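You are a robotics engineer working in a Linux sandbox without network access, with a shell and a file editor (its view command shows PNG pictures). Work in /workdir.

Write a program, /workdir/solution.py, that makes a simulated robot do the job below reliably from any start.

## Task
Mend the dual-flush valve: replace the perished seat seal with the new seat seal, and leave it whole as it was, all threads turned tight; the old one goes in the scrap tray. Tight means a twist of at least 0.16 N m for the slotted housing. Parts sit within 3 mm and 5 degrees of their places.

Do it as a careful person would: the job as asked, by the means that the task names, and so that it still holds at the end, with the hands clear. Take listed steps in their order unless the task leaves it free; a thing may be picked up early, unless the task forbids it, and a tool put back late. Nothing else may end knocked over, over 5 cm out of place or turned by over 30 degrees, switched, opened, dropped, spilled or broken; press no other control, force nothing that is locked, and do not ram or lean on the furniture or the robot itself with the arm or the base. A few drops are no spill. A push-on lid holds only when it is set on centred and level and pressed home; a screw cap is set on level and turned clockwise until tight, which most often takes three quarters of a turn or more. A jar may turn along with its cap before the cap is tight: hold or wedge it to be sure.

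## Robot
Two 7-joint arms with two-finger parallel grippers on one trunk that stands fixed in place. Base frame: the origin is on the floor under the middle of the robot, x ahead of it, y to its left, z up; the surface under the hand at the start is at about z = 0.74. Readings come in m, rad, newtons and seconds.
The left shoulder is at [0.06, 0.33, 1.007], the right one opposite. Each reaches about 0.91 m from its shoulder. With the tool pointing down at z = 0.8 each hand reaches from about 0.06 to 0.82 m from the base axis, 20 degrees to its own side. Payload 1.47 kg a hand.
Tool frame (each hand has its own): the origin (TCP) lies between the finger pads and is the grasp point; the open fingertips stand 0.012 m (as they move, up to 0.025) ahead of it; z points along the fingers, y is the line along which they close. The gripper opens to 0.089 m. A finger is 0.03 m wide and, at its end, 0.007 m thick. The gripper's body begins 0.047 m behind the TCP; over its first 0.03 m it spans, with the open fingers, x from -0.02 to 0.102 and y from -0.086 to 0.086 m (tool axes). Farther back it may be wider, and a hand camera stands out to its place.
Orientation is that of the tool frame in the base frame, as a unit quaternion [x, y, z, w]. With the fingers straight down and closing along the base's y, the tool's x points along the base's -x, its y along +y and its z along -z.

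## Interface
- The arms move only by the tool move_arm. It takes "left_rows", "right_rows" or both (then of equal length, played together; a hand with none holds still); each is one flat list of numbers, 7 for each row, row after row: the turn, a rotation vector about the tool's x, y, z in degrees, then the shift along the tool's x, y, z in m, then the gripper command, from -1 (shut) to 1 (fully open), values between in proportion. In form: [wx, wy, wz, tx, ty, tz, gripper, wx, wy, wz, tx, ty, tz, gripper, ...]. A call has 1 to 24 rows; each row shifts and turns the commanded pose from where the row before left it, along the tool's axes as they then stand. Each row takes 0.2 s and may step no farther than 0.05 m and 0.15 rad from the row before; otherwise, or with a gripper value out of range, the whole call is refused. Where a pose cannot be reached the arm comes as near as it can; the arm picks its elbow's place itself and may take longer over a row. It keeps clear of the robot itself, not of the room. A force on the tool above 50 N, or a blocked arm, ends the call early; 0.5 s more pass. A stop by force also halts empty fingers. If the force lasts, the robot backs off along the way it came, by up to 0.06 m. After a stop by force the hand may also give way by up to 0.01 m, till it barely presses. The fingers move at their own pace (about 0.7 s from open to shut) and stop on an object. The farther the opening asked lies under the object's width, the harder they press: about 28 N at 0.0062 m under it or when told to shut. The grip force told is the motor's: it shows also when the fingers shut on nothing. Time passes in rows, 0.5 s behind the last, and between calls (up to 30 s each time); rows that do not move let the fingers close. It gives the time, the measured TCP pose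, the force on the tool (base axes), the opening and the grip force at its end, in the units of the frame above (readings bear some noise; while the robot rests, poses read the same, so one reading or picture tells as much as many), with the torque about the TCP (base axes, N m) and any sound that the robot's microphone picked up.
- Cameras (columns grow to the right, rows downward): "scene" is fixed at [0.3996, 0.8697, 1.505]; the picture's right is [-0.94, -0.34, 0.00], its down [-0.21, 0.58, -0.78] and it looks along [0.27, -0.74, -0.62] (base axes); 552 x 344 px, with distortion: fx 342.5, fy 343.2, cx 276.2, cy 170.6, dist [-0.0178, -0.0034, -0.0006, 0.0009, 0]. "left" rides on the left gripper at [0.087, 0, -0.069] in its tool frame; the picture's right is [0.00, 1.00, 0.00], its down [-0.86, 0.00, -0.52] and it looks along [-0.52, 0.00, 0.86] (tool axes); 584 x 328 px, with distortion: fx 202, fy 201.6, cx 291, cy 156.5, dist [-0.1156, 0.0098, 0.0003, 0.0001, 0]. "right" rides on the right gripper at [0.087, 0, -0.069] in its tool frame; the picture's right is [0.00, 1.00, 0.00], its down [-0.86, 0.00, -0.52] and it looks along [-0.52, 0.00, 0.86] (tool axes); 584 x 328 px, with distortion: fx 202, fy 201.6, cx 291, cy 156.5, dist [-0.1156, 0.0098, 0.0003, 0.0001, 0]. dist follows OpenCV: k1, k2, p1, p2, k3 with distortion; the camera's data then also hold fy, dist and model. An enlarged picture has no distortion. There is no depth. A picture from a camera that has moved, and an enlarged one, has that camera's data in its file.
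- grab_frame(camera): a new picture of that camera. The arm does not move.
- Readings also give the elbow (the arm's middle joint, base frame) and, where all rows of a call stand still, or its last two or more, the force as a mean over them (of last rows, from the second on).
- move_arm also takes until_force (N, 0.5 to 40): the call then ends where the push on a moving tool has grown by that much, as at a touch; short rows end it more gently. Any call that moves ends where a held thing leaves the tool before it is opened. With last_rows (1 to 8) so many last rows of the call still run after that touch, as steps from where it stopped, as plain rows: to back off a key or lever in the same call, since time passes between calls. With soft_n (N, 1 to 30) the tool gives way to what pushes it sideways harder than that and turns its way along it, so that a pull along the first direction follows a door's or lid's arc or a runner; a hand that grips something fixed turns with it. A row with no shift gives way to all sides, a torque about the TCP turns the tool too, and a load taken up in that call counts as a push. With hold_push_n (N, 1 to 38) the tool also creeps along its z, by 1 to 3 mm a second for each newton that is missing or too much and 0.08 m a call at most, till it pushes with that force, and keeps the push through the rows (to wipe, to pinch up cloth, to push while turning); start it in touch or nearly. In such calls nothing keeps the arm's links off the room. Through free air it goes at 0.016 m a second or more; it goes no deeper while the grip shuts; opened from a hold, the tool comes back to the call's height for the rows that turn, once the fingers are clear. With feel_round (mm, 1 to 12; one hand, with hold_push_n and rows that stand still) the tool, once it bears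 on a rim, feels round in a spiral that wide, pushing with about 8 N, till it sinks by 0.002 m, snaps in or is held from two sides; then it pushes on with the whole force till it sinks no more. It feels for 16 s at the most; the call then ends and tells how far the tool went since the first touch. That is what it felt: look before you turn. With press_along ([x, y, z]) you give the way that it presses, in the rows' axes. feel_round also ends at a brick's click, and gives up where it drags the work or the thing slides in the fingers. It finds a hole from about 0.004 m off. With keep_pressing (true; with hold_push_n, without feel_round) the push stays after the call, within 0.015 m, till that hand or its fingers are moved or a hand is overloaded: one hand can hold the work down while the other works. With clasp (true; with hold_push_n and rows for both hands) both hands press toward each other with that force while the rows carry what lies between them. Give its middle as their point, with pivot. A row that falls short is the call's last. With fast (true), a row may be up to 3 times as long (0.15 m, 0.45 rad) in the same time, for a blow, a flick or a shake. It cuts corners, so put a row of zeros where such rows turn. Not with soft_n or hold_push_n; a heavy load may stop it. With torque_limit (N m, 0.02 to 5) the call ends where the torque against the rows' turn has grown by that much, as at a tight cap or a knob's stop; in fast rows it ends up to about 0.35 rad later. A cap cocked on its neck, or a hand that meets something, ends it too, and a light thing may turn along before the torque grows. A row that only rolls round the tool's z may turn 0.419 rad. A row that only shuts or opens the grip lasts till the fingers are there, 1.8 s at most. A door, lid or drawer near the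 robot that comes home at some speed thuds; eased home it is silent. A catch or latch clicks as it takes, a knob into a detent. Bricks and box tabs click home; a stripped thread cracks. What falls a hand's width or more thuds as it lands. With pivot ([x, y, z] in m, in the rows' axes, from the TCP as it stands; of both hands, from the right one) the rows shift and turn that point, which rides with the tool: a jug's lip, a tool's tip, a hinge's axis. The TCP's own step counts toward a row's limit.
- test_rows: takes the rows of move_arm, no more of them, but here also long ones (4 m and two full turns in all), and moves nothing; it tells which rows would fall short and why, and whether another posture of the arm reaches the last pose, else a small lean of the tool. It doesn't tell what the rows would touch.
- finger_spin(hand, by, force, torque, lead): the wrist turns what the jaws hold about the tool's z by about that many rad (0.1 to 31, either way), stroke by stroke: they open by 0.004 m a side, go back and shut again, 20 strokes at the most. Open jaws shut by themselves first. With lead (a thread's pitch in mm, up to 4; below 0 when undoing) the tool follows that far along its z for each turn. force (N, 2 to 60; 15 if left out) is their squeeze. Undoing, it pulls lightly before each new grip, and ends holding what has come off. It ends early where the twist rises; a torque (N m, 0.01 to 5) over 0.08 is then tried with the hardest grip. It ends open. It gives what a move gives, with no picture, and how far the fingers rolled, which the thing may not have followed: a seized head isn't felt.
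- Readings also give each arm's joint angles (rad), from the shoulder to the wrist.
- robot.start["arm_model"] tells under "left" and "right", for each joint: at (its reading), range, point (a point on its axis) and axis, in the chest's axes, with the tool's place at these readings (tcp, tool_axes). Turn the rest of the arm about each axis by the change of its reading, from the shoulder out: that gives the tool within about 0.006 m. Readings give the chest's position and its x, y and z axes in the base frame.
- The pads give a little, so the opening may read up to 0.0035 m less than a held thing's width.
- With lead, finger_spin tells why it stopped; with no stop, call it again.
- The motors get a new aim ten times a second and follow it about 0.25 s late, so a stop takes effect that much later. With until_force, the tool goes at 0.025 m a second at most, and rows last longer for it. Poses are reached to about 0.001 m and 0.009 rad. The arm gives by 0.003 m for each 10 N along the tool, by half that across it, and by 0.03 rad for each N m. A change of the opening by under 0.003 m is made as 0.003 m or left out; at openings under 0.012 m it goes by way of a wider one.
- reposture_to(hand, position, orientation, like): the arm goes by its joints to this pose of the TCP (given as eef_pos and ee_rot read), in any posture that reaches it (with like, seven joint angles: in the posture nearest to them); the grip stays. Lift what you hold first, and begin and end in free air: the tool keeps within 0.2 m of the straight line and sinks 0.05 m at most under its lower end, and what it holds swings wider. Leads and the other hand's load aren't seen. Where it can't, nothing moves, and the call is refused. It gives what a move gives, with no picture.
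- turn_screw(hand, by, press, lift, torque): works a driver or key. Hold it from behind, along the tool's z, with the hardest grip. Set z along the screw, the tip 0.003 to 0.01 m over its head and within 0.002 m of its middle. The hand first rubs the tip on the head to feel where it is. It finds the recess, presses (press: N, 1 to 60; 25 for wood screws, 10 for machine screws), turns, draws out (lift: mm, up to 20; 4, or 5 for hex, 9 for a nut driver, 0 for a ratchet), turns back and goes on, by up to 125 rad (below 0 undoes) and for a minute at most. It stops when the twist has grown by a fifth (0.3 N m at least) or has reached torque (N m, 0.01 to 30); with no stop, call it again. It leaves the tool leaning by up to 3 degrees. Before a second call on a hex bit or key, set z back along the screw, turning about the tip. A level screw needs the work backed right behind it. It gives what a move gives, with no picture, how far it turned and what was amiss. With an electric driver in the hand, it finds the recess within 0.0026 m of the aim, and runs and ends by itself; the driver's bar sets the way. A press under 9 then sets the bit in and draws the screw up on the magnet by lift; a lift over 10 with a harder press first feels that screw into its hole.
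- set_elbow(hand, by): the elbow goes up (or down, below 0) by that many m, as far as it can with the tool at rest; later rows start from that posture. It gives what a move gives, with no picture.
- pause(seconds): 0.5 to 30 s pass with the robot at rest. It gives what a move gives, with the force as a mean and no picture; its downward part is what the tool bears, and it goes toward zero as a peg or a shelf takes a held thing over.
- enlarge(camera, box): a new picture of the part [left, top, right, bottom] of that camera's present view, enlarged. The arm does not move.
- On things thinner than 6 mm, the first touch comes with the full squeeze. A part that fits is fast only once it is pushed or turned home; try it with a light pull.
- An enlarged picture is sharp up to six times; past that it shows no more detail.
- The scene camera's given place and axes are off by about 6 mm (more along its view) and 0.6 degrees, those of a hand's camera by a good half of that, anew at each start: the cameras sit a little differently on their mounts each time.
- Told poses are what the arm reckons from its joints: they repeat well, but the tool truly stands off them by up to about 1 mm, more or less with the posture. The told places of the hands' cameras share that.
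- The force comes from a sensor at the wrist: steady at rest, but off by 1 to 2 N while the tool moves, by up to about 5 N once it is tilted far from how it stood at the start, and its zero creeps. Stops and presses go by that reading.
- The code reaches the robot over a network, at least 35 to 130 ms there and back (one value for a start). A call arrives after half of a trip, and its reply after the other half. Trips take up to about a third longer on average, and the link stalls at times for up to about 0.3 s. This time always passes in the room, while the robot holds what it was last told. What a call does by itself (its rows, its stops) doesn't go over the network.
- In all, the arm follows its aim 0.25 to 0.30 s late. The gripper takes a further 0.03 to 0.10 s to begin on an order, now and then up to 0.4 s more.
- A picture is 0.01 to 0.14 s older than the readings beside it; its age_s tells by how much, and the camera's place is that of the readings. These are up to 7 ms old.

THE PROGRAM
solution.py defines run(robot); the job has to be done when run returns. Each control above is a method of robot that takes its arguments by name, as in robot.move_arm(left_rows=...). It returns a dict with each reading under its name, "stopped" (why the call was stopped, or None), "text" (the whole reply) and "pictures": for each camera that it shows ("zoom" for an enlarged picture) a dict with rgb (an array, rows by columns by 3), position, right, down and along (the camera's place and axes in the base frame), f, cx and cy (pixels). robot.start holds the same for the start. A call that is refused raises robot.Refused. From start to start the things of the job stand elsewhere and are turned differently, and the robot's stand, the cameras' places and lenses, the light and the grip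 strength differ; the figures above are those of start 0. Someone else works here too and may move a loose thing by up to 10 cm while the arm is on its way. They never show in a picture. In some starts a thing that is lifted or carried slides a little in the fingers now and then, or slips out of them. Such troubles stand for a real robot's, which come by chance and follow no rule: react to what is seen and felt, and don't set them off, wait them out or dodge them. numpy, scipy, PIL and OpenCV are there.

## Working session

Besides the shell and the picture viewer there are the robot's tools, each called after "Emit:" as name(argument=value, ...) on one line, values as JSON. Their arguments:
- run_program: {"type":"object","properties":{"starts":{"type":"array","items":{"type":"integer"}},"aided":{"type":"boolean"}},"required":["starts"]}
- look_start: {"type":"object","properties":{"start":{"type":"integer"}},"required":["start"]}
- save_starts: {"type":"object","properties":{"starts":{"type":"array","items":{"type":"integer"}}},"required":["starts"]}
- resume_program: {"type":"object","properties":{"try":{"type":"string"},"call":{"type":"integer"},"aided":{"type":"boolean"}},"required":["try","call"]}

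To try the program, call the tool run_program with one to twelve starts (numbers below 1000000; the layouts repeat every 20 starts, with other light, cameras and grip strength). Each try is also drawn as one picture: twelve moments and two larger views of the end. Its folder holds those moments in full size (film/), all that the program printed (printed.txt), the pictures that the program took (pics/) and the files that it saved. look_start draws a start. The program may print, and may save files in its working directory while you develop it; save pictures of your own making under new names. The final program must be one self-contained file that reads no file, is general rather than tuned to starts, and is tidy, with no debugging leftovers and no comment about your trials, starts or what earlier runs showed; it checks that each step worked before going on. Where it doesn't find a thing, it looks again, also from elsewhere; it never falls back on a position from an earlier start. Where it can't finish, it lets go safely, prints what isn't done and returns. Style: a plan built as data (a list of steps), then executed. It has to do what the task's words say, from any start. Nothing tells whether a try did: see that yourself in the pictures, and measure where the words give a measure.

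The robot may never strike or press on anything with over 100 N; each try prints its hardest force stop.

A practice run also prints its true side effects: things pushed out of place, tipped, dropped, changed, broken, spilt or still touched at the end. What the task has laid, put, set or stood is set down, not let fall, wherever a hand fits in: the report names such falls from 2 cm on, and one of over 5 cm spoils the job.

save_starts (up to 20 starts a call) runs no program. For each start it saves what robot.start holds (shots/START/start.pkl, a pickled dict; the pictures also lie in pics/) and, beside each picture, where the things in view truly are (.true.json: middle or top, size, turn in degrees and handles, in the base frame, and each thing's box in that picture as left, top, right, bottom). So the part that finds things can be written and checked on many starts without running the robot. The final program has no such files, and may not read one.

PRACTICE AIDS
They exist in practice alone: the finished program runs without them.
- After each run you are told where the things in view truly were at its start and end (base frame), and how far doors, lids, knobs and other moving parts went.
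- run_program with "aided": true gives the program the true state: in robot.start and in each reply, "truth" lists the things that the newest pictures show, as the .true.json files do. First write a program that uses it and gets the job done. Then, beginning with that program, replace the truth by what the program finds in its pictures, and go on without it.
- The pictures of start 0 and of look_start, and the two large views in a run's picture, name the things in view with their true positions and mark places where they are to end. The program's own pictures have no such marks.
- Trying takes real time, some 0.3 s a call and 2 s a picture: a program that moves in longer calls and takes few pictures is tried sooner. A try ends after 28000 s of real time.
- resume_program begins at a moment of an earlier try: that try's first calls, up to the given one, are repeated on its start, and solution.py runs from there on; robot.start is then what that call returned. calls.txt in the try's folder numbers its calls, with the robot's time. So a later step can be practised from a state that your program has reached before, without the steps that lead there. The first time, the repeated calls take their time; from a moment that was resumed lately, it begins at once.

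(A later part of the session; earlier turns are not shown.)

```bash
cd /workdir; sed -n 1,480p dev/p2.py
```

```text
# ---------------------------------------------------------------- pinching

FULL_GAP = 0.0888
PAD = 0.015             # half a finger's width
WRIST = 0.247           # how far it lies behind the TCP
LEAN = 42               # degrees: the gripper's body clears the tube, and its camera the table
LEAN_RANGE = (-75, 45)  # between these the hand can bring its fingertips down on the table
LEANS = (LEAN, -48, 30, 20, -30, 0)
SWING = 16              # degrees by which a hand heads outward, away from its wrist's stop
SWINGS = np.array([SWING, 8, 26, 36, 46, 58, 72, *range(90, 346, 15)])


def fingertips(gap):
    """How far the fingertips stand ahead of the TCP at this opening."""
    return float(np.interp(gap, [0.022, 0.036, 0.046, 0.058, 0.07, FULL_GAP],
                           [0.025, 0.0246, 0.0236, 0.0217, 0.019, 0.0123]))


def lowest_corner(axes, gap):
    """The height of the fingers' lowest corner over the TCP."""
    return axes[2, 2] * fingertips(gap) - abs(axes[2, 0]) * PAD


def hand_balls(gap):
    """Balls (x, y, z, radius) in the tool's axes that cover the fingers, the gripper's body and its camera."""
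    tip, y = fingertips(gap), gap / 2
    half = np.array([[-0.01, y + 0.004, tip - 0.005, 0.006], [0.01, y + 0.004, tip - 0.005, 0.006],
                     [-0.009, y + 0.007, tip - 0.025, 0.008], [0.009, y + 0.007, tip - 0.025, 0.008],
                     [0.0, y + 0.012, -0.03, 0.016], [0.0, 0.055, -0.07, 0.026],
                     [0.087, 0.015, -0.076, 0.016], [0.087, 0.04, -0.076, 0.016],
                     [0.045, 0.015, -0.09, 0.02], [0.0, 0.015, -0.1, 0.036], [0.0, 0.0, -0.17, 0.048]])
    return np.concatenate([half, half * [1, -1, 1, 1]])


def pinched_width(part, fix, axes):
    if abs(axes[:, 1] @ fix.axis) > 0.7:
        return part.shape.height
    return part.width if fix.tilt < 20 else 2 * part.shape.radius


def pinch_place(part, fix, axes, floor=0.0):
    """Where the TCP is when it pinches a part, the fingertips staying over the floor.

    A standing part is taken with the fingers' lowest corner. Any other is taken with the middle of the
    fingertips, so that the hand can turn it a quarter round and still set it down."""
    height, width = part.shape.height, pinched_width(part, fix, axes)
    tip, corner = fingertips(width), lowest_corner(axes, width)
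    if fix.tilt < 20:
        edge = np.clip(-axes[2, 0] / math.sin(math.radians(LEAN)), -1, 1) * PAD
        position = at_height(fix.base - axes @ [edge, 0, tip], fix.base[2] + part.pinch - corner)
    else:
        depth = max(min(0.016, height + 0.002), height - 0.04)
        level = height / 2 if width == height else height - depth if fix.tilt > 135 else depth
        position = fix.base + level * fix.axis - (tip - 0.006) * axes[:, 2]
    return at_height(position, max(position[2], floor + 0.001 - corner))


def standoff(part, fix, axes):
    """From where the hand pinches a part to where its camera sees the part whole."""
    sole = part.shape.sole(fix.axis)
    if sole > 0.035 and abs(axes[2, 0]) > 0.1:
        return 0.01 * UP - 0.055 * unit(axes[:, 2] * [1, 1, 0])
    return (0.035 + sole / 2) * UP


def landing(part, axis):
    """The lean with which to set down a part whose axis points this way in the tool, and the part's tilt then.

    It is stood upright where the hand can lean that far, and else laid on its side."""
    if abs(axis[1]) > 0.7:
        return 20.0, 90.0
    upright = math.degrees(math.atan2(-axis[0], -axis[2]))
    lean = np.clip(upright, *LEAN_RANGE)
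    if abs(upright - lean) <= part.rights:
        return lean, abs(upright - lean)
    sideways = upright - math.copysign(90, upright)
    lean = np.clip(sideways, *LEAN_RANGE)
    return lean, 90 + abs(sideways - lean)


@dataclass(frozen=True)
class Block:
    """Something to keep clear of: an upright square with this half side, grown all round by the radius."""
    place: Fix
    radius: float
    top: float
    half: float = 0.0
    hollow: bool = False

    def beside(self, points):
        """How far the points lie from it, heights left aside."""
        over = np.abs((points - self.place.base) @ self.place.axes[:, :2]) - self.half
        distance = np.linalg.norm(np.maximum(over, 0), axis=-1) + np.minimum(over.max(-1), 0)
        return (np.abs(distance) if self.hollow else distance) - self.radius


def clearance(balls, blocks):
    """The least distance between any of the balls (x, y, z, radius) and any of the blocks."""
    gaps = [np.maximum(block.beside(balls[..., :3]), balls[..., 2] - block.top) - balls[..., 3] for block in blocks]
    return np.min(gaps, axis=(0, -1))


# ---------------------------------------------------------------- the arms

SWIFT, FAST, BRISK, SLOW = 0.0499, 0.04, 0.005, 0.0025      # m a row
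REACH = 0.82            # from the shoulder, for the hand leaning forward
EASY_POSTURE = [1.2, -0.5, -0.45, 1.7, -0.25, 1.9, -2.4]


class Mishap(Exception):
    """Something went wrong that another try may put right."""


class Arm:
    """One arm with its gripper and camera. Moves are reckoned from where it last reported to be."""

    def __init__(self, robot, side):
        self.robot, self.side, self.reading = robot, side, robot.start
        self.outward = 1 if side == "left" else -1
        chest_axes = np.array(robot.start["chest axes"])
        self.shoulder = robot.start["chest position"] + robot.start["arm_model"][side]["point"][0] @ chest_axes
        self.opening = FULL_GAP
        self.frame = robot.start["pictures"][side]
        told = View(self.frame)
        self.mount = self.axes.T @ (told.eye - self.position), self.axes.T @ told.axes

    def read(self, name):
        return np.array(self.reading[f"{self.side}_{name}"])

    @property
    def position(self):
        return self.read("eef_pos")

    @property
    def axes(self):
        return Rotation.from_quat(self.read("ee_rot")).as_matrix()

    @property
    def ahead(self):
        return level_axes(self.axes)[:, 0]

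    @property
    def gap(self):
        return float(self.read("finger_gap"))

    @property
    def pressing(self):
        return self.read("gripper_force") > 0.45

    def towards(self, points):
        return unit((points - self.shoulder) * [1, 1, 0])

    def facing(self, points, lean, swing=SWING):
        x, y, _ = self.towards(points).T
        return tool_axes(np.degrees(np.arctan2(y, x)) + self.outward * swing, lean)

    def strain(self, *points):
        """How hard the worst of these places is to work at, as a distance from the shoulder."""
        distances = apart(points, self.shoulder)
        return max(*distances, *(1.17 - distances))

    def effort(self, positions, axes):
        """A cost for poses: off the easy heading, at a stretch, or so flat ahead that the wrist nears the table."""
        out, side, fingers = self.towards(positions), axes[..., 1], axes[..., 2]
        swing = self.outward * np.degrees(np.arctan2(-np.sum(side * out, -1), np.cross(out, side)[..., 2]))
        stretch = np.linalg.norm(positions - WRIST * fingers - self.shoulder, axis=-1)
        flatness = np.abs(np.sum(fingers * out, -1)) * ramp(fingers[..., 2], -0.6, -0.3)
        cost = 0.0001 * np.abs(swing - SWING) + 0.005 * (swing < 5) + 0.3 * np.maximum(stretch - 0.63, 0) + 0.06 * flatness
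        return np.where(stretch < 0.71, cost, np.inf)

    def balls(self, gap, positions, axes):
        """Balls (x, y, z, radius) that cover the hand, the wrist and the forearm in these poses."""
        hand, positions = hand_balls(gap), positions[..., None, :]
        wrist = positions - WRIST * axes[..., None, :, 2]
        forearm = wrist + 0.12 * unit(self.shoulder + 0.3 * UP - wrist)
        middles = np.concatenate([positions + hand[:, :3] @ np.swapaxes(axes, -1, -2), wrist, forearm], -2)
        return np.insert(middles, 3, np.append(hand[:, 3], [0.075, 0.06]), -1)

    def rows(self, stops, pace, turn_pace=0.13):
        rows, position, axes = [], self.position, self.axes
        for goal, goal_axes in stops:
            turn = Rotation.from_matrix(axes.T @ goal_axes).as_rotvec()
            count = max(1, math.ceil(max(np.linalg.norm(goal - position) / pace, np.linalg.norm(turn) / turn_pace)))
            for _ in range(count):
                rows.append([*np.degrees(turn / count), *((goal - position) @ axes / count)])
                axes = axes @ spin(turn / count)
            position = goal
        return rows

    def packed(self, rows):
        grip = min(1.0, 2 * self.opening / FULL_GAP - 1)
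        return {f"{self.side}_rows": [float(number) for row in rows for number in (*row, grip)]}

    def verdict(self, *stops):
        return self.robot.test_rows(**self.packed(self.rows(stops, 1.0, 1.5)))["text"]

    def reaches(self, *stops):
        return "every row is in reach" in self.verdict(*stops)

    def play(self, rows, **limit):
        """Run the rows; True if a limit ended them, or a report of a loss while the fingers still press on rubber."""
        for first in range(0, len(rows), 24):
            self.reading = self.robot.move_arm(**self.packed(rows[first:first + 24]), **limit)
            why = self.reading["stopped"]
            if why and limit and ("as was asked" in why or "torque" in why):
                return True
            if why and "left the tool" in why and self.opening and self.pressing:
                return True
            if why or "out of reach" in self.reading["text"]:
                raise Mishap(why or "a pose was out of reach")
        return False

    def move(self, *stops, pace=FAST):
        if self.play(self.rows(stops, pace)):
            self.play(self.rows(stops[-1:], pace))

    def shift(self, step, pace=FAST):
        self.move((self.position + step, self.axes), pace=pace)

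    def feel(self, step, force, pace=BRISK):
        """Shift until done or until something pushes back with this force; True if something did."""
        return self.play(self.rows([(self.position + step, self.axes)], pace), until_force=force)

    def creep(self, goal, force=6, pace=BRISK):
        """Go to a place close to things, along a way that should be free."""
        for _ in range(2):
            if not self.feel(goal - self.position, force, pace):
                return
        raise Mishap("something is in the hand's way")

    def roll(self, degrees, pace=20, lead=0.0, **limit):
        """Turn about the tool's z, advancing by lead for each turn; True if the limit ended it."""
        count = math.ceil(abs(degrees) / pace)
        return self.play([[0, 0, degrees / count, 0, 0, lead * degrees / count / 360]] * count if count else [], **limit)

    def wait(self, seconds):
        self.reading = self.robot.pause(seconds=seconds)

    def set_opening(self, opening):
        self.opening = opening
        for _ in range(3):
            self.reading = self.robot.move_arm(**self.packed([[0.0] * 6]))
            if "left the tool" not in (self.reading["stopped"] or ""):
                break

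    def reposture(self, position, axes):
        try:
            self.reading = self.robot.reposture_to(hand=self.side, position=position.tolist(), like=EASY_POSTURE,
                                                   orientation=Rotation.from_matrix(axes).as_quat().tolist())
        except self.robot.Refused as refusal:
            raise Mishap(f"no posture to be had: {refusal}") from refusal

    def view(self, picture):
        eye, axes = self.mount
        return View(picture, self.position + self.axes @ eye, self.axes @ axes)

    def look(self, at=None, radius=None):
        """A whole picture, or an enlarged one of a ball of this radius round a point."""
        if at is not None:
            whole = self.view(self.frame)
            half = whole.size / whole.size[1] * whole.focal[0] * radius / max((at - whole.eye) @ whole.axes[:, 2], 0.05)
            if half[1] < 0.45 * whole.size[1]:
                half = np.maximum(half, whole.size / 12)
                middle = np.clip(whole.project(at), half, whole.size - half)
                box = [int(round(edge)) for edge in (*(middle - half), *(middle + half))]
                return self.view(self.robot.enlarge(camera=self.side, box=box)["pictures"]["zoom"])
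        return self.view(self.robot.grab_frame(camera=self.side)["pictures"][self.side])

    def calibrate(self):
        """Learn how the camera truly sits from where it sees its own open fingers; True if it did."""
        self.set_opening(FULL_GAP)
        eye, axes = self.mount
        picture = self.look(self.position + self.axes @ [0, 0, -0.003], 0.04).picture
        view, fingers = View(picture, eye, axes), OpenFingers()
        shifts = lattice((-0.0105, 0.0105, 0.0015), (-0.0105, 0.0105, 0.0015), (-0.015, 0.015, 0.0025)) @ axes.T
        guess = match(view, fingers, None, shifts, slack=0.001)
        found = fit(view, fingers, guess, [0.005] * 3, [0.35] * 3, Fix(np.zeros(3)))
        if found.quality > 0.7:
            self.mount = found.axes.T @ (eye - found.base), found.axes.T @ axes
        return found.quality > 0.7


# ---------------------------------------------------------------- the job

class Job:
    """What is known about the bench, and the actions that the plan is made of."""

    def __init__(self, robot):
        self.robot = robot
        self.arms = [Arm(robot, side) for side in ("left", "right")]
        self.arm = self.main = self.arms[0]
        self.calibrated = set()
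        self.table = TABLE
        self.tube = self.plate = self.tray = self.board = self.bench_view = None
        self.on_tube = {part: part.seat for part in (CAP, COLLAR, HOUSING, RING, FLOAT, DISC, OLD_SEAL)}
        self.lying = {}         # parts off the valve: where each was last seen
        self.held = self.hold = self.held_width = None  # the part in the hand, its pose in the tool, its width there
        self.spent = []         # the tool's axes in approaches that came to nothing
        self.false_leads = []   # places where something else was taken for the part sought
        self.wound = 0.0        # degrees by which the wrist is rolled over the housing

    # -------- getting about

    def safe_height(self):
        """The TCP's height at which the hand and what it holds pass over everything."""
        return self.table + TUBE_HEIGHT + 0.066 + (max(self.held.pinch, 0.0) if self.held else 0.0)

    def rise(self):
        if self.arm.position[2] < self.safe_height() - 0.005:
            self.arm.move((at_height(self.arm.position, self.safe_height()), self.arm.axes), pace=SWIFT)

    def above(self, positions):
        return at_height(positions, np.maximum(positions[..., 2], self.safe_height()))

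    def travel(self, position, axes):
        """Go over everything to a place above this one."""
        self.rise()
        if not self.arm.reaches((self.above(position), axes)):
            self.untwist(position, axes)
        self.arm.move((self.above(position), axes))

    def untwist(self, position, axes):
        """Go by the joints to well above a place, or short of it if it is far, in the arm's easiest posture."""
        arm = self.arm

        def aloft(position, axes):
            wrist = position - WRIST * axes[:, 2]
            return at_height(position - max(apart(wrist, arm.shoulder) - 0.48, 0) * arm.towards(wrist), self.safe_height() + 0.06)

        self.rise()
        arm.move((aloft(arm.position, arm.axes), arm.axes))
        arm.reposture(aloft(position, axes), axes)

    def descend(self, position):
        """Go straight down, gently from the height of the tallest loose part on."""
        gentle = position[2] + min(0.13, max(0.02, self.table + 0.17 - position[2]))
        gentle = max(gentle, self.safe_height() - 0.13) if self.held else gentle
        if self.arm.position[2] > gentle:
            self.arm.move((at_height(position, gentle), self.arm.axes))
        self.arm.creep(position, 8)

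    def rest(self, arm):
        """Put an arm away at its own side."""
        position = at_height(arm.shoulder + [0.3, 0.1 * arm.outward, 0], self.table + 0.43)
        axes = arm.facing(position, 0, 25)
        if arm.position[2] < position[2] - 0.08:
            arm.move((at_height(arm.position, max(arm.position[2], self.safe_height())), arm.axes))
        if arm.read("joint angles")[6] < 0 and arm.reaches((position, axes)):
            arm.move((position, axes))
        else:
            arm.reposture(position, axes)

    def use(self, arm):
        """Work with this arm from now on."""
        if arm is not self.arm:
            self.rest(self.arm)
            self.arm = arm
        for step in ([0, 0, 0], [-0.04, 0.05, 0], [0.08, 0.0, 0.0]):
            if arm not in self.calibrated:
                arm.shift(np.array(step) * [1, -arm.outward, 1])
                if arm.calibrate():
                    self.calibrated.add(arm)
        if arm not in self.calibrated:
            raise Mishap("the camera can't make out its own fingers")

    def use_best_for(self, *points):
        """Take the main arm if it reaches these places well, else the better one for all, else for the first."""
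        best = self.main if self.main.strain(*points) < 0.78 else min(self.arms, key=lambda arm: arm.strain(*points))
        self.use(best if best.strain(*points) < REACH else min(self.arms, key=lambda arm: arm.strain(points[0])))

    def overlook(self, point, radius=None):
        """Look down on a point from the safe height."""
        arm = self.arm
        out, distance = arm.towards(point), apart(point, arm.shoulder)
        position = self.above(arm.shoulder * [1, 1, 0] + out * np.clip(distance - 0.1, 0.38, 0.62))
        slope = math.degrees(math.atan2(position[2] + 0.04 - point[2], (point - position) @ out + 0.1))
        self.travel(position, arm.facing(point, np.clip(76 - slope, 0, LEAN), 10))
        return arm.look(point if radius else None, radius)

    def lookouts(self, around):
        """Views down on one point after the other, until the whole bench has been seen."""
        points = lattice((0.4, 0.66, 0.26), (-0.5, 0.5, 0.25), (self.table, self.table, 1))
        for point in sorted(points, key=lambda point: apart(point, around)):
            if not self.held and apart(point, self.arm.shoulder) > 0.9:
                self.use(min(self.arms, key=lambda arm: apart(point, arm.shoulder)))
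            yield self.overlook(point)

    # -------- keeping clear

    def floor(self, points):
        """The height of what things rest on at these places."""
        return self.table + (PLATE * (self.plate.beside(points) < 0) if self.plate else 0.0)

    def blocks(self, but=None):
        tube = Fix(self.tube)
        blocks = [self.plate, Block(tube, 0.057, self.table + 0.073),
                  Block(tube, 0.03 if HOUSING in self.on_tube else 0.012, self.tube[2]),
                  Block(self.tray, 0.004, self.table + 0.036, 0.063, hollow=True),
                  Block(self.board, 0.083, self.table + 0.006), Block(self.board, 0.02, self.table + PEDESTAL)]
        for part, fix in self.lying.items():
            if part is not but:
                middle, length = part.shape.middle(fix), part.shape.height * math.sin(math.radians(fix.tilt))
                blocks.append(Block(Fix(middle), math.hypot(part.shape.radius, length / 2), middle[2] + part.shape.sole(-fix.axis)))
        return blocks

    def ready_for(self, position, axes):
        """True if the arm can go above a pose and down to it, after a change of posture if need be."""
        stops = (self.above(position), axes), (position, axes)
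        verdict = self.arm.verdict(*stops)
        if "another posture" not in verdict:
            return "every row is in reach" in verdict
        try:
            self.untwist(position, axes)
        except Mishap:
            if self.held and not self.holding():
                raise
            return False
        return self.arm.reaches(*stops)

    def choose(self, part, positions, axes, costs, floor):
        """The number of the best of these poses for the hand round a part, by room, by reach and by their own costs."""
        arm = self.arm
        self.rise()
        blocks = [block for block in self.blocks(part) if block.top > floor + 0.003]
        room = clearance(arm.balls(part.opening, positions, axes), blocks)
        costs = costs + arm.effort(self.above(positions), axes) - np.minimum(room, 0.02) + 10 * np.maximum(0.002 - room, 0)
        costs[room < -0.012] = np.inf
        for _ in range(16):
            repeats = sum(np.sum(axes * spent, (1, 2)) > 2.94 for spent in self.spent)
            best = int(np.argmin(costs + 0.02 * repeats))
            if costs[best] == np.inf:
                break
            self.spent.append(axes[best])
            if self.ready_for(positions[best], axes[best]):
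                return best
            costs[best] = np.inf
        raise Mishap(f"the hand can't get at the place of the {part.name}")

    def free_spots(self, part):
        """Bare places on the table, and their costs: least for those near the valve that are in the way of nothing."""
        arm, blocks = self.arm, self.blocks(part)
        spots = at_height(self.tube, self.table) + lattice((-0.32, -0.08, 0.02), (-0.46, 0.46, 0.02), (0, 0, 1))
        spots = spots[np.abs(apart(spots, arm.shoulder) - 0.58) < 0.16]
        rim = self.bench_view.project(spots[:, None] + lattice((-0.06, 0.06, 0.02), (-0.04, 0.04, 0.02), (0, 0, 1)))
        spots = spots[np.mean(sample(self.bench_view.tint("table"), rim) * self.bench_view.shows(rim), -1) > 0.85]
        if not len(spots):
            raise Mishap("no bare place on the table is to be seen")

        def hand_at(part, bases, back=0.0):
            axes = arm.facing(bases, LEAN)
            grasp = pinch_place(part, Fix(np.zeros(3)), tool_axes(0, LEAN), -1.0) - [back, 0, 0]
            return arm.balls(part.opening, bases + axes @ (grasp @ tool_axes(0, LEAN)), axes)

        seat = self.tube + OLD_SEAL.seat * UP
        visits = np.concatenate([hand_at(other, fix.base) for other, fix in self.lying.items() if other is not part]
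                                + [hand_at(OLD_SEAL, self.tray.base), hand_at(OLD_SEAL, seat), hand_at(OLD_SEAL, seat, 0.06)])
        beside = apart(spots[:, None], visits[:, :3]) - part.shape.radius
        rooms = np.array([clearance(hand_at(part, spots), blocks),
                          np.min(np.maximum(beside, visits[:, 2] - self.table - part.shape.height) - visits[:, 3], -1),
                          np.min([block.beside(spots) for block in blocks], 0) - part.shape.radius - 0.035])
        wanted = 0.08 if part is HOUSING else 0.04
        return spots, apart(spots, self.tube) + np.sum(4 * np.maximum(wanted - rooms, 0) + 40 * np.maximum(0.015 - rooms, 0), 0)

    # -------- finding things

    def bench_grid(self, z, around=None, radius=0.14, step=0.003):
        if around is None:
            return lattice((0.15, 0.95, 0.004), (-0.85, 0.85, 0.004), (z, z, 1))
        return at_height(around, z) + lattice((-radius, radius, step), (-radius, radius, step), (0, 0, 1))

    def footings(self, part, *region):
        """Places in a region of the bench on which a part may rest."""
        grid = self.bench_grid(self.table, *region)
        grid = at_height(grid, self.floor(grid))
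        if self.tube is not None:
            grid = grid[apart(grid, self.tube) > 0.04]
        return np.concatenate([grid, at_height(grid, self.table + PEDESTAL)]) if part is NEW_SEAL else grid

    def spot_valve(self, view):
```

```bash
cd /workdir; sed -n 480,1000p dev/p2.py
```

```text
    def spot_valve(self, view):
        """The tube's top, from a blue cap with a yellow collar under it; None if the view has none."""
        tops = self.bench_grid(self.table + TUBE_HEIGHT)
        collars = tops + (COLLAR.seat + 0.01) * UP + COLLAR.shape.radius * unit((view.eye - tops) * [1, 1, 0])
        yellow = cv2.dilate(view.tint(COLLAR.colour), np.ones((5, 5)))
        tops = tops[sample(yellow, view.project(collars)) > 0.5]
        found = len(tops) and match(view, CAP.shape, CAP.colour, tops + CAP.seat * UP, slack=0.004)
        return found.base - CAP.seat * UP if found and found.quality > 0.55 else None

    def spot_plate(self, view):
        """The stand's plate, turned so that the bare table shows beyond its edges and not within them."""
        place, bare = at_height(self.tube, self.table + PLATE), view.tint("table")
        edge = lattice((1, 1, 1), (-0.9, 0.9, 0.1), (0, 0, 1))
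        edges = np.concatenate(edge @ turned(np.arange(0, 360, 90)))

        def contrast(axes):
            outer, inner = (sample(bare, view.project(place + half * edges @ axes.T)) for half in (0.093, 0.075))
            return np.mean(outer - inner)

        return Block(Fix(place, max(turned(np.arange(0, 90, 2)), key=contrast)), 0.002, place[2], 0.08)

    def spot_tray(self, view, around=None):
        """Where the scrap tray stands; None if the view doesn't show it whole."""
        found = match(view, TRAY, "red", self.bench_grid(self.table, around, 0.16, 0.006), slack=0.02)
        points = self.bench_grid(self.table + TRAY.height / 2, found.base, 0.13, 0.002)
        red = (sample(view.tint("red"), view.project(points)) > 0.5).astype(np.uint8).reshape(131, 131)
        count, labels = cv2.connectedComponents(cv2.morphologyEx(red, cv2.MORPH_CLOSE, np.ones((3, 3))))
        if found.quality < 0.6 or count < 2:
            return None
        tray = points[labels.ravel() == 1 + np.bincount(labels.ravel())[1:].argmax(), :2]
        middle, sides, yaw = cv2.minAreaRect((tray * 1000).astype(np.float32))
        return Fix(np.array([middle[0] / 1000, middle[1] / 1000, self.table]), turned(yaw)) if 105 < min(sides) < 175 else None

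    @staticmethod
    def guesses(view, part, footings, poses, slack):
        """For each pose the footing on which the part's colour fits best, the best of all first."""
        found = [match(view, part.outline(axes), part.colour, part.shape.resting(footings, axes), axes, slack) for axes in poses]
        return sorted(found, key=lambda fix: -fix.quality)

    def spot_part(self, view, part, *region):
        """Where a part lies on the bench, roughly; None if the view doesn't show it."""
        footings = self.footings(part, *region)
        for lead in self.false_leads:
            footings = footings[apart(footings, lead) > 0.035]
        found = self.guesses(view, part, footings, part.poses(45), 0.003)[0]
        return found if found.quality > 0.5 else None

    def examine(self, part, rough):
        """Make out from above how a part lies; None if it is something else that lies there."""
        middle, size = part.shape.middle(rough), max(part.shape.radius, part.shape.height / 2)
        if not 0.0 < (middle - self.arm.position) @ self.arm.ahead + 0.1 < 0.45 or abs((middle - self.arm.position) @ self.arm.axes[:, 1]) > 0.15:
            self.overlook(middle)
        view = self.arm.look(middle, 0.02 + 1.3 * size)
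        guesses = self.guesses(view, part, self.footings(part, middle, 0.008 + 0.4 * size, 0.002), part.poses(15), 0.002)
        fits = [(guess, self.refine(view, part.outline(guess.axes, True), guess))
                for rank, guess in enumerate(guesses) if rank < 6 or guess.on_end]

        def merit(pair):
            guess, found = pair
            toward = unit(view.eye - middle) @ found.axis
            return found.quality + 0.5 * guess.quality + 0.1 * (part.bores[int(toward > 0)] > 0 or abs(toward) < 0.2)

        guess, found = max(fits, key=merit)
        return found if guess.quality > 0.4 and found.quality > 0.55 else None

    @staticmethod
    def refine(view, shape, guess):
        """Fit a resting shape closely: it may shift, and turn about the vertical."""
        upright = np.abs(guess.axes[2])
        return best_fit(view, shape, guess, 0.006 - 0.003 * upright, 8 * upright)

    def first_seen(self, spot, views, what):
        for view in views:
            found = spot(view)
            if found is not None:
                return found
        raise Mishap(f"the {what} is nowhere to be seen")

    def views_from(self, first_views, around):
        yield from first_views
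        yield from self.lookouts(around)

    def find_tray(self):
        views = self.views_from([self.overlook(self.tray.base)], self.tray.base)
        self.tray = self.first_seen(self.spot_tray, views, "scrap tray")

    def find_lying(self, part, goal):
        """Look for a part round where it was last seen, then all over the bench."""
        def search(view, *region):
            for _ in range(3):
                rough = self.spot_part(view, part, *region)
                found = rough and self.examine(part, rough)
                if found or not rough:
                    return found
                self.false_leads.append(part.shape.middle(rough))
            return None

        last, self.false_leads = part.shape.footing(self.lying[part]), []
        self.use_best_for(last, goal)
        self.arm.opening = FULL_GAP
        self.lying[part] = search(self.overlook(last, 0.14), last) or self.first_seen(search, self.lookouts(last), part.name)

    def measure(self, part, rough):
        """Where exactly a part lies that is close before the hand; None if it isn't there."""
        middle = part.shape.middle(rough)
        view = self.arm.look(middle, 0.028 + 0.6 * part.shape.height)
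        guess = self.guesses(view, part, self.footings(part, middle, 0.016, 0.002), [rough.axes], 0.002)[0]
        found = self.refine(view, part.outline(rough.axes, not rough.on_end), guess)
        return found if guess.quality > 0.35 and found.quality > 0.5 else None

    def measure_on_tube(self, part):
        """Where a part sits on the tube, seen from the hand's place before it; None if it isn't there."""
        seat, frame, span = self.tube + part.seat * UP, level_axes(self.arm.axes), part.shape.height + 0.008
        view = self.arm.look(seat + span / 2 * UP, 0.03 + span / 2)
        grid = seat + lattice((0, 0, 1), (-0.002, 0.002, 0.001), (-0.003, 0.008, 0.001)) @ frame.T
        guess = match(view, part.shape, None if part.colour == "grey" else part.colour, grid, frame, 0.0015)
        found = best_fit(view, part.shape, guess, [0.001, 0.0015, 0.003], [3, 3, 0], Fix(at_height(seat, guess.base[2]), frame))
        return found if guess.quality > 0.4 and found.quality > 0.5 else None

    def gauge(self):
        """Measure how the held part has slid and tipped in the fingers; gives the picture if that could be seen."""
        arm, part, expected = self.arm, self.held, self.held_fix()
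        view = arm.look(expected.base + (part.shape.height / 2 - 0.008) * UP, 0.028 + 0.45 * part.shape.height)
        shape = Squashed(part.shape, min(arm.gap / part.width, 1.0)) if part.rubber else part.shape
        pivot, best = arm.position + 0.015 * arm.axes[:, 2], Fix(expected.base)
        for tip in (0, -8, 8, -16, 16):
            turn = spin(math.radians(tip) * arm.axes[:, 1])
            prior = Fix(pivot + turn @ (expected.base - pivot), turn @ expected.axes)
            grid = prior.base + lattice((0, 0, 1), (0, 0, 1), (-0.016, 0.010, 0.0005))
            guess = match(view, shape, None if part.colour == "grey" else part.colour, grid, prior.axes, 0.0012)
            found = best_fit(view, shape, guess, [0.001 if part.rubber else 0.003, 0.0004, 0.006], [0.5, 5, 0], prior)
            if guess.quality > 0.25 and found.quality > best.quality + (0.1 if tip else 0.0):
                best = found
            if best.quality > 0.7:
                break
        if not self.holding():
            raise Mishap(f"the {part.name} has left the fingers")
        if best.quality < 0.35:
            return None
        self.hold = Fix(arm.axes.T @ (best.base - arm.position), arm.axes.T @ best.axes, best.quality)
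        return view

    # -------- taking and leaving parts

    def holding(self):
        return self.arm.pressing and (self.held.rubber or abs(self.arm.gap - self.held_width) < 0.0025)

    def held_fix(self):
        return Fix(self.arm.position + self.arm.axes @ self.hold.base, self.arm.axes @ self.hold.axes)

    def close_on(self, part, fix):
        """Shut the fingers on a part, which centres it and lines it up between them."""
        arm, was_on_tube = self.arm, self.on_tube.pop(part, None) is not None
        axes = arm.axes.T @ fix.axes
        lined_up = unit(axes[:, 2] * ([0, 1, 0] if abs(axes[1, 2]) > 0.7 else [1, 0, 1]))
        middle = arm.axes.T @ (part.shape.middle(fix) - arm.position) * [1, 0, 1]
        self.hold = Fix(middle - part.shape.height / 2 * lined_up, spin(np.cross(axes[:, 2], lined_up)) @ axes)
        self.held, self.held_width = part, pinched_width(part, fix, arm.axes)
        arm.set_opening(part.grip)
        if not self.holding() or was_on_tube and arm.gap < part.width - 0.004:
            self.lying[part] = Fix(at_height(fix.base, self.table)) if was_on_tube else fix
            self.let_go()
            raise Mishap(f"the fingers missed the {part.name}")
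        self.lying.pop(part, None)
        self.spent = []

    def let_go(self, opening=None):
        self.arm.set_opening(opening or self.held.opening)
        self.held = None

    def stand_before_valve(self, part, level):
        """Bring the open hand to a little before where it would pinch a part on the tube; gives that place."""
        arm = self.arm
        axes = arm.facing(self.tube, LEAN)
        position = pinch_place(part, Fix(self.tube + level * UP), axes)
        before = position - 0.06 * level_axes(axes)[:, 0]
        arm.opening = part.opening
        if apart(arm.position, before) > 0.01 or np.trace(axes.T @ arm.axes) < 2.99:
            self.travel(before, axes)
        self.descend(before)
        return position

    def pull_off(self, part):
        """Pinch a part on the tube and lift it over the tube's top."""
        arm, level = self.arm, self.on_tube[part]
        arm.creep(self.stand_before_valve(part, level))
        self.close_on(part, Fix(self.tube + level * UP, level_axes(arm.axes)))
        if arm.feel(0.014 * UP, 25 if part is CAP else 14, 0.004):
            self.let_go()
            self.on_tube[part] = level
            arm.shift(-0.06 * arm.ahead, 0.015)
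            if part is HOUSING:
                self.unscrew(120)
            raise Mishap(f"the {part.name} doesn't come off")
        if part.rubber:     # it goes soft as it leaves the tube, and would drop back if that took long
            arm.shift(0.249 * UP, SWIFT)
        else:
            arm.shift((self.tube[2] + 0.018 - self.held_fix().base[2]) * UP, 0.012)
        self.gauge()
        if self.held_fix().base[2] < self.tube[2] + 0.008:
            arm.shift(0.012 * UP, 0.012)

    def grasps(self, part, fix):
        """Ways to pinch a lying part: the cost, the tool's axes, and the part's pose with the end that is to be its top."""
        poses, found = [fix], []
        if not (part.one_way or fix.on_end):
            poses.append(Fix(fix.base + part.shape.height * fix.axis, fix.axes @ UPSIDE_DOWN))
        along = math.degrees(math.atan2(fix.axis[1], fix.axis[0])) + np.arange(0, 360, 15)
        for lean in LEANS:
            for axes in self.arm.facing(fix.base, lean, SWINGS) if fix.on_end else tool_axes(along, lean):
                askew = abs(axes[:, 1] @ fix.axis)
                if askew < 0.3 or askew > 0.99 and part.shape.height < 0.06:
                    for pose in poses:
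                        cost = 0.03 * askew + 0.0008 * landing(part, axes.T @ pose.axis)[1]
                        found.append((cost + (0.0 if lean == LEAN and pose.tilt < 16 else 0.05), axes, pose))
        return found

    def pick_up(self, part):
        """Pinch a part that lies on the bench and lift it; True if it is held upright in the usual way."""
        arm, footing = self.arm, part.shape.footing(self.lying[part])
        floor = min(footing[2], self.floor(footing) + 0.005)
        costs, all_axes, poses = zip(*self.grasps(part, self.lying[part]))
        positions = np.array([pinch_place(part, pose, axes, floor) for pose, axes in zip(poses, all_axes)])
        best = self.choose(part, positions, np.array(all_axes), np.array(costs), footing[2])
        axes, pose, usual = all_axes[best], poses[best], costs[best] < 0.05
        away = standoff(part, pose, axes)
        arm.opening = part.opening
        self.travel(positions[best] + away, axes)
        self.descend(positions[best] + away)
        found = self.measure(part, Fix(pose.base, level_axes(axes)) if usual else pose)
        if not found:
            raise Mishap(f"the {part.name} isn't where it seemed to be")
        footing = part.shape.footing(found)
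        position = pinch_place(part, found, axes, min(footing[2], self.floor(footing) + 0.005))
        arm.creep(position + min(away[2], arm.position[2] - position[2]) * UP)
        arm.creep(position + 0.005 * UP, 4)
        if arm.feel(position - arm.position, 3, SLOW):
            arm.shift(0.001 * UP)
        self.close_on(part, found)
        arm.shift((0.049 if part.rubber else 0.03) * UP, SWIFT if part.rubber else 0.006)
        if usual:
            self.gauge()
        return usual

    def take(self, part, goal):
        """End with a part held in the usual way by an arm that reaches the goal, righting it or handing it on first."""
        for _ in range(6):
            if self.held:
                usual = False
            elif part in self.on_tube:
                self.use_best_for(self.tube, goal)
                self.pull_off(part)
                usual = True
            else:
                self.find_lying(part, goal)
                self.use_best_for(self.lying[part].base, goal)
                usual = self.pick_up(part)
            if usual and self.arm.strain(goal) < REACH:
                return
            self.set_down()
            self.untwist(self.arm.position, self.arm.facing(self.arm.position, LEAN))
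        raise Mishap(f"the {part.name} won't stand upright")

    def lay(self, places, costs, lean, opening):
        """Bring the held part down on the best of these places until it rests, let go and draw back."""
        arm, part, level = self.arm, self.held, tool_axes(0, lean)
        footing = part.shape.footing(Fix(level @ self.hold.base, level @ self.hold.axes))
        footing[2] = min(footing[2], lowest_corner(level, arm.gap))
        swings, places, costs = np.tile(SWINGS, len(places)), *(np.repeat(each, len(SWINGS), 0) for each in (places, costs))
        all_axes = arm.facing(places, lean, swings)
        positions = places - all_axes @ (footing @ level)
        # A part laid on its side is best taken again if its top doesn't point away from the arm.
        costs = costs + 0.05 * np.maximum(np.sum((all_axes @ self.hold.axis) * arm.towards(places), -1) - 0.2, 0)
        best = self.choose(part, positions, all_axes, costs, places[0, 2])
        position = positions[best]
        self.travel(position, all_axes[best])
        self.descend(position + 0.018 * UP)
        for _ in range(3):
            arm.feel((position[2] - 0.008 - arm.position[2]) * UP, 2.5, SLOW)
            if arm.position[2] < position[2] + 0.005:
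                break
        self.lying[part], self.spent = self.held_fix(), []
        self.let_go(opening)
        arm.creep(arm.position + standoff(part, self.lying[part], arm.axes))

    def set_down(self):
        """Put the held part on a free spot of the table, upright if the hand can turn it that far."""
        spots, costs = self.free_spots(self.held)
        self.lay(spots, 0.1 * costs, landing(self.held, self.hold.axis)[0], self.held.opening)

    def slip_on(self):
        """Lower the held part over the tube to its seat and leave it there."""
        arm, part = self.arm, self.held
        axes = arm.facing(self.tube, LEAN)
        over = self.tube + 0.014 * UP - axes @ self.hold.base
        self.travel(over, axes)
        arm.creep(over)
        view, tube = self.gauge(), Fix(self.tube, level_axes(axes))
        if view is None or self.held_fix().tilt > (14 if part.rubber else 4):
            raise Mishap(f"the {part.name} doesn't sit right in the fingers")
        if part is not HOUSING:
            grid = self.tube + lattice((0, 0, 1), (-0.003, 0.003, 0.001), (-0.003, 0.003, 0.001)) @ tube.axes.T
            seen = fit(view, TUBE, match(view, TUBE, None, grid, tube.axes, 0.001), [0.001, 0.002, 0.002], prior=tube)
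            tube = seen if seen.quality > 0.7 else tube
        for _ in range(2):
            arm.creep(arm.position + tube.base + 0.004 * UP - self.held_fix().base, pace=SLOW)
        self.slide_down(tube.base[2] + part.seat)
        self.on_tube[part] = part.seat
        self.let_go()
        arm.shift(0.003 * UP)
        arm.shift(-0.06 * arm.ahead, 0.015)

    def slide_down(self, seat):
        """Lower the held part to this height, giving way to whatever pushes it sideways."""
        arm, part = self.arm, self.held
        unloaded, stalls = arm.read("contact_force"), 0
        snug = seat + (0.009 if part is CAP else 0.003)
        while arm.feel((snug - self.held_fix().base[2]) * UP, 5, 0.003) and self.held_fix().base[2] > snug:
            push = (arm.read("contact_force") - unloaded) * [1, 1, 0]
            stalls += 1
            if stalls > 8:
                raise Mishap(f"the {part.name} catches on its way down")
            arm.shift(0.0007 * push / max(np.linalg.norm(push), 0.5) + 0.0005 * UP)
            if stalls % 3 == 0:
                self.gauge()
        press, beyond = (18, 0.008) if part is CAP else (3, 0.002) if part.rubber else (5, 0.004)
        arm.feel((seat - beyond - self.held_fix().base[2]) * UP, press, 0.002)

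    # -------- the thread

    def straddle(self):
        """Put the open fingers round the housing from above; gives the height at which the palm meets the tube."""
        self.use(self.main)
        arm = self.arm
        axes = arm.facing(self.tube, 0)
        ahead, entry = level_axes(axes)[:, 0], self.tube - 0.037 * UP
        arm.opening, self.wound = 0.079, 0.0
        if apart(arm.position, entry - 0.07 * ahead) > 0.03:
            self.travel(entry - 0.07 * ahead, arm.facing(self.tube, 30))
        arm.move((entry - 0.07 * ahead + 0.013 * UP, arm.facing(self.tube, 20)), (entry - 0.05 * ahead, axes))
        arm.creep(entry, 8)
        arm.opening = 0.072
        for _ in range(3):
            touched = arm.feel((self.tube[2] - 0.053 - arm.position[2]) * UP, 2.5, 0.002)
            if abs(arm.position[2] - (self.tube[2] - 0.046)) < 0.0035 and touched:
                return arm.position[2]
        raise Mishap("the palm doesn't find the tube's top")

    def wind(self, goal, pace=20, lead=0.0, **limit):
        """Roll the wrist to this angle (degrees, clockwise from above); True if the limit ended it."""
        before, turn = self.arm.axes, goal - self.wound
        try:
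            return self.arm.roll(turn, pace, lead, **limit)
        finally:
            rolled = math.degrees(math.atan2(self.arm.axes[:, 0] @ before[:, 1], self.arm.axes[:, 0] @ before[:, 0]))
            self.wound += turn / 2 + (rolled - turn / 2 + 180) % 360 - 180

    def grip_housing(self, angle, height):
        arm = self.arm
        arm.shift((height - arm.position[2]) * UP)
        self.wind(angle)
        arm.shift(at_height(self.tube, height) - arm.position)
        arm.set_opening(0.0)
        if abs(arm.gap - HOUSING.width) > 0.003:
            raise Mishap("the fingers missed the housing")

    def unstraddle(self):
        arm = self.arm
        arm.set_opening(0.079)
        arm.shift((self.tube[2] - 0.037 - arm.position[2]) * UP)
        self.wind(0.0)
        back = arm.position - 0.07 * arm.ahead
        arm.move((back, arm.axes), (back - 0.01 * arm.ahead + 0.02 * UP, arm.facing(self.tube, LEAN)), pace=0.015)

    def stroke_ends(self):
        """The wrist angles between which it turns the housing: anticlockwise end first."""
        return (-STROKE, 0.0) if self.main.outward > 0 else (0.0, STROKE)

    # -------- the plan's actions

    def survey(self):
        start = [View(self.robot.start["pictures"][camera]) for camera in ("left", "right", "scene")]
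        for arm in self.arms:
            self.rest(arm)
        middle = np.array([0.6, 0.0, self.table])
        tube = self.first_seen(self.spot_valve, self.views_from(start, middle), "valve")
        self.main = min(self.arms, key=lambda arm: apart(arm.shoulder, tube))
        self.use(self.main)
        self.bench_view = self.overlook(at_height(tube, self.table) - [0.17, 0, 0])
        views = [self.bench_view, *start]
        self.tray = self.first_seen(self.spot_tray, self.views_from(views, tube), "scrap tray")
        seal = self.first_seen(lambda view: self.spot_part(view, NEW_SEAL), self.views_from(views, tube), NEW_SEAL.name)
        self.lying[NEW_SEAL], self.board = seal, Fix(seal.base)
        self.use(self.main)
        axes = self.arm.facing(tube, LEAN)
        frame = level_axes(axes)
        for back, up, doubt in ((0.09, 0.075, 0.024), (0.045, 0.015, 0.006)):
            position = pinch_place(CAP, Fix(tube + CAP.seat * UP), axes) + frame @ [-back, 0, up]
            if up > 0.05:
                self.travel(position, axes)
            self.arm.move((position, axes), pace=0.02)
            view = self.arm.look(tube - 0.02 * UP, 0.04 + doubt)
            grid = tube + CAP.seat * UP + lattice(*[(-doubt, doubt, doubt / 8)] * 3) @ frame.T
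            cap = match(view, CAP.shape, CAP.colour, grid, frame, 0.0015 + doubt / 24)
            found = best_fit(view, VALVE_HEAD, Fix(cap.base - CAP.seat * UP, frame), [0.02] * 3)
            if cap.quality < 0.6 or found.quality < 0.7:
                raise Mishap("the valve's head isn't where it seemed to be")
            tube = found.base
        self.tube, self.table = tube, tube[2] - TUBE_HEIGHT
        self.plate = self.spot_plate(self.bench_view)

    def park(self, part):
        """Take a part off the valve and stand it on the table."""
        self.take(part, self.tube)
        self.set_down()
        found = self.measure(part, Fix(self.lying[part].base, level_axes(self.arm.axes)))
        if not found:
            raise Mishap(f"the {part.name} doesn't stand where it was set down")
        self.lying[part] = found

    def unscrew(self, degrees=THREAD_TURN):
        palm = self.straddle()
        low, high = self.stroke_ends()
        for done in np.arange(0, degrees, STROKE):
            self.grip_housing(high, palm + 0.002)
            self.wind(high - 25, 4, THREAD_PITCH)
            self.wind(max(low, high - (degrees - done)), lead=THREAD_PITCH)
            self.arm.set_opening(0.072)
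        self.unstraddle()

    def scrap(self, part):
        """Lay a part in the scrap tray."""
        if part in self.lying and self.lies_in_tray(part):
            return
        self.take(part, self.tray.base)
        self.find_tray()
        place = self.tray.base + 0.004 * UP - 0.012 * self.arm.towards(self.tray.base)
        self.lay(place[None], np.zeros(1), 32, part.width + 0.008)
        if not self.lies_in_tray(part):
            raise Mishap(f"the {part.name} isn't seen in the scrap tray")

    def lies_in_tray(self, part):
        self.use_best_for(self.tray.base)
        self.arm.opening = FULL_GAP
        self.find_tray()
        floor = self.tray.base + lattice((-0.04, 0.04, 0.003), (-0.04, 0.04, 0.003), (0.004, 0.004, 1)) @ self.tray.axes.T
        found = self.guesses(self.arm.look(self.tray.base, 0.1), part, floor, [np.eye(3)], 0.003)[0]
        if found.quality > 0.35:
            self.lying[part] = found
        return found.quality > 0.35

    def refit(self, part):
        """Put a part on the valve and see that it sits in its place."""
        self.take(part, self.tube)
        self.slip_on()
        if part is not HOUSING:
            self.check_seated(part)

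    def check_seated(self, part):
        found = self.measure_on_tube(part)
        if not found:
            raise Mishap(f"the {part.name} isn't seen on the valve")
        level = found.base[2] - self.tube[2]
        if level > part.seat + 0.0025 or found.tilt > 6:
            self.on_tube[part] = max(level, part.seat)
            raise Mishap(f"the {part.name} isn't down on its seat")

    def tighten(self):
        arm = self.main
        palm = self.straddle()
        low, high = self.stroke_ends()
        for _ in range(6):
            self.grip_housing(low, palm + 0.004)
            unloaded = arm.read("ft_torque")[2]
            if self.wind(high, 12, THREAD_PITCH, torque_limit=0.1):
                for _ in range(16):
                    if abs(arm.read("ft_torque")[2] - unloaded) > TIGHT:
                        self.unstraddle()
                        return
                    self.wind(self.wound + 2.5)
            arm.set_opening(0.072)
        self.unstraddle()
        raise Mishap("the housing doesn't come tight")

    def stand_clear(self):
        self.rise()
        self.rest(self.arm)

    # -------- after a mishap

    def give_up_hold(self):
        """Open the fingers, noting where their part is to be looked for: on the tube first, if it was near that."""
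        part, base = self.held, self.held_fix().base
        if apart(base, self.tube) < 0.07 and base[2] > self.tube[2] + part.seat - 0.01:
            self.on_tube[part] = part.seat
        else:
            self.lying[part] = Fix(at_height(base, self.table))
        self.let_go()

    def regain(self):
        """End with the hand empty and up in the clear, having set down what it still held."""
        arm = self.arm
        arm.wait(1.5)
        if self.held and not self.holding():
            self.give_up_hold()
        if self.tube is not None and not self.held and apart(arm.position, self.tube) < 0.02 and arm.axes[2, 2] < -0.99:
            self.unstraddle()
        elif arm.position[2] < self.safe_height() - 0.03 and arm.feel(0.02 * UP, 15) and self.held:
            if apart(self.held_fix().base, self.tube) < 0.01:
                self.give_up_hold()
        self.rise()
        if self.held:
            if abs(landing(self.held, self.hold.axis)[0] - LEAN) < 20 and self.held_fix().tilt < 20:
                self.gauge()
            self.set_down()
            self.rise()


# ---------------------------------------------------------------- the plan

TRIES = 8
```

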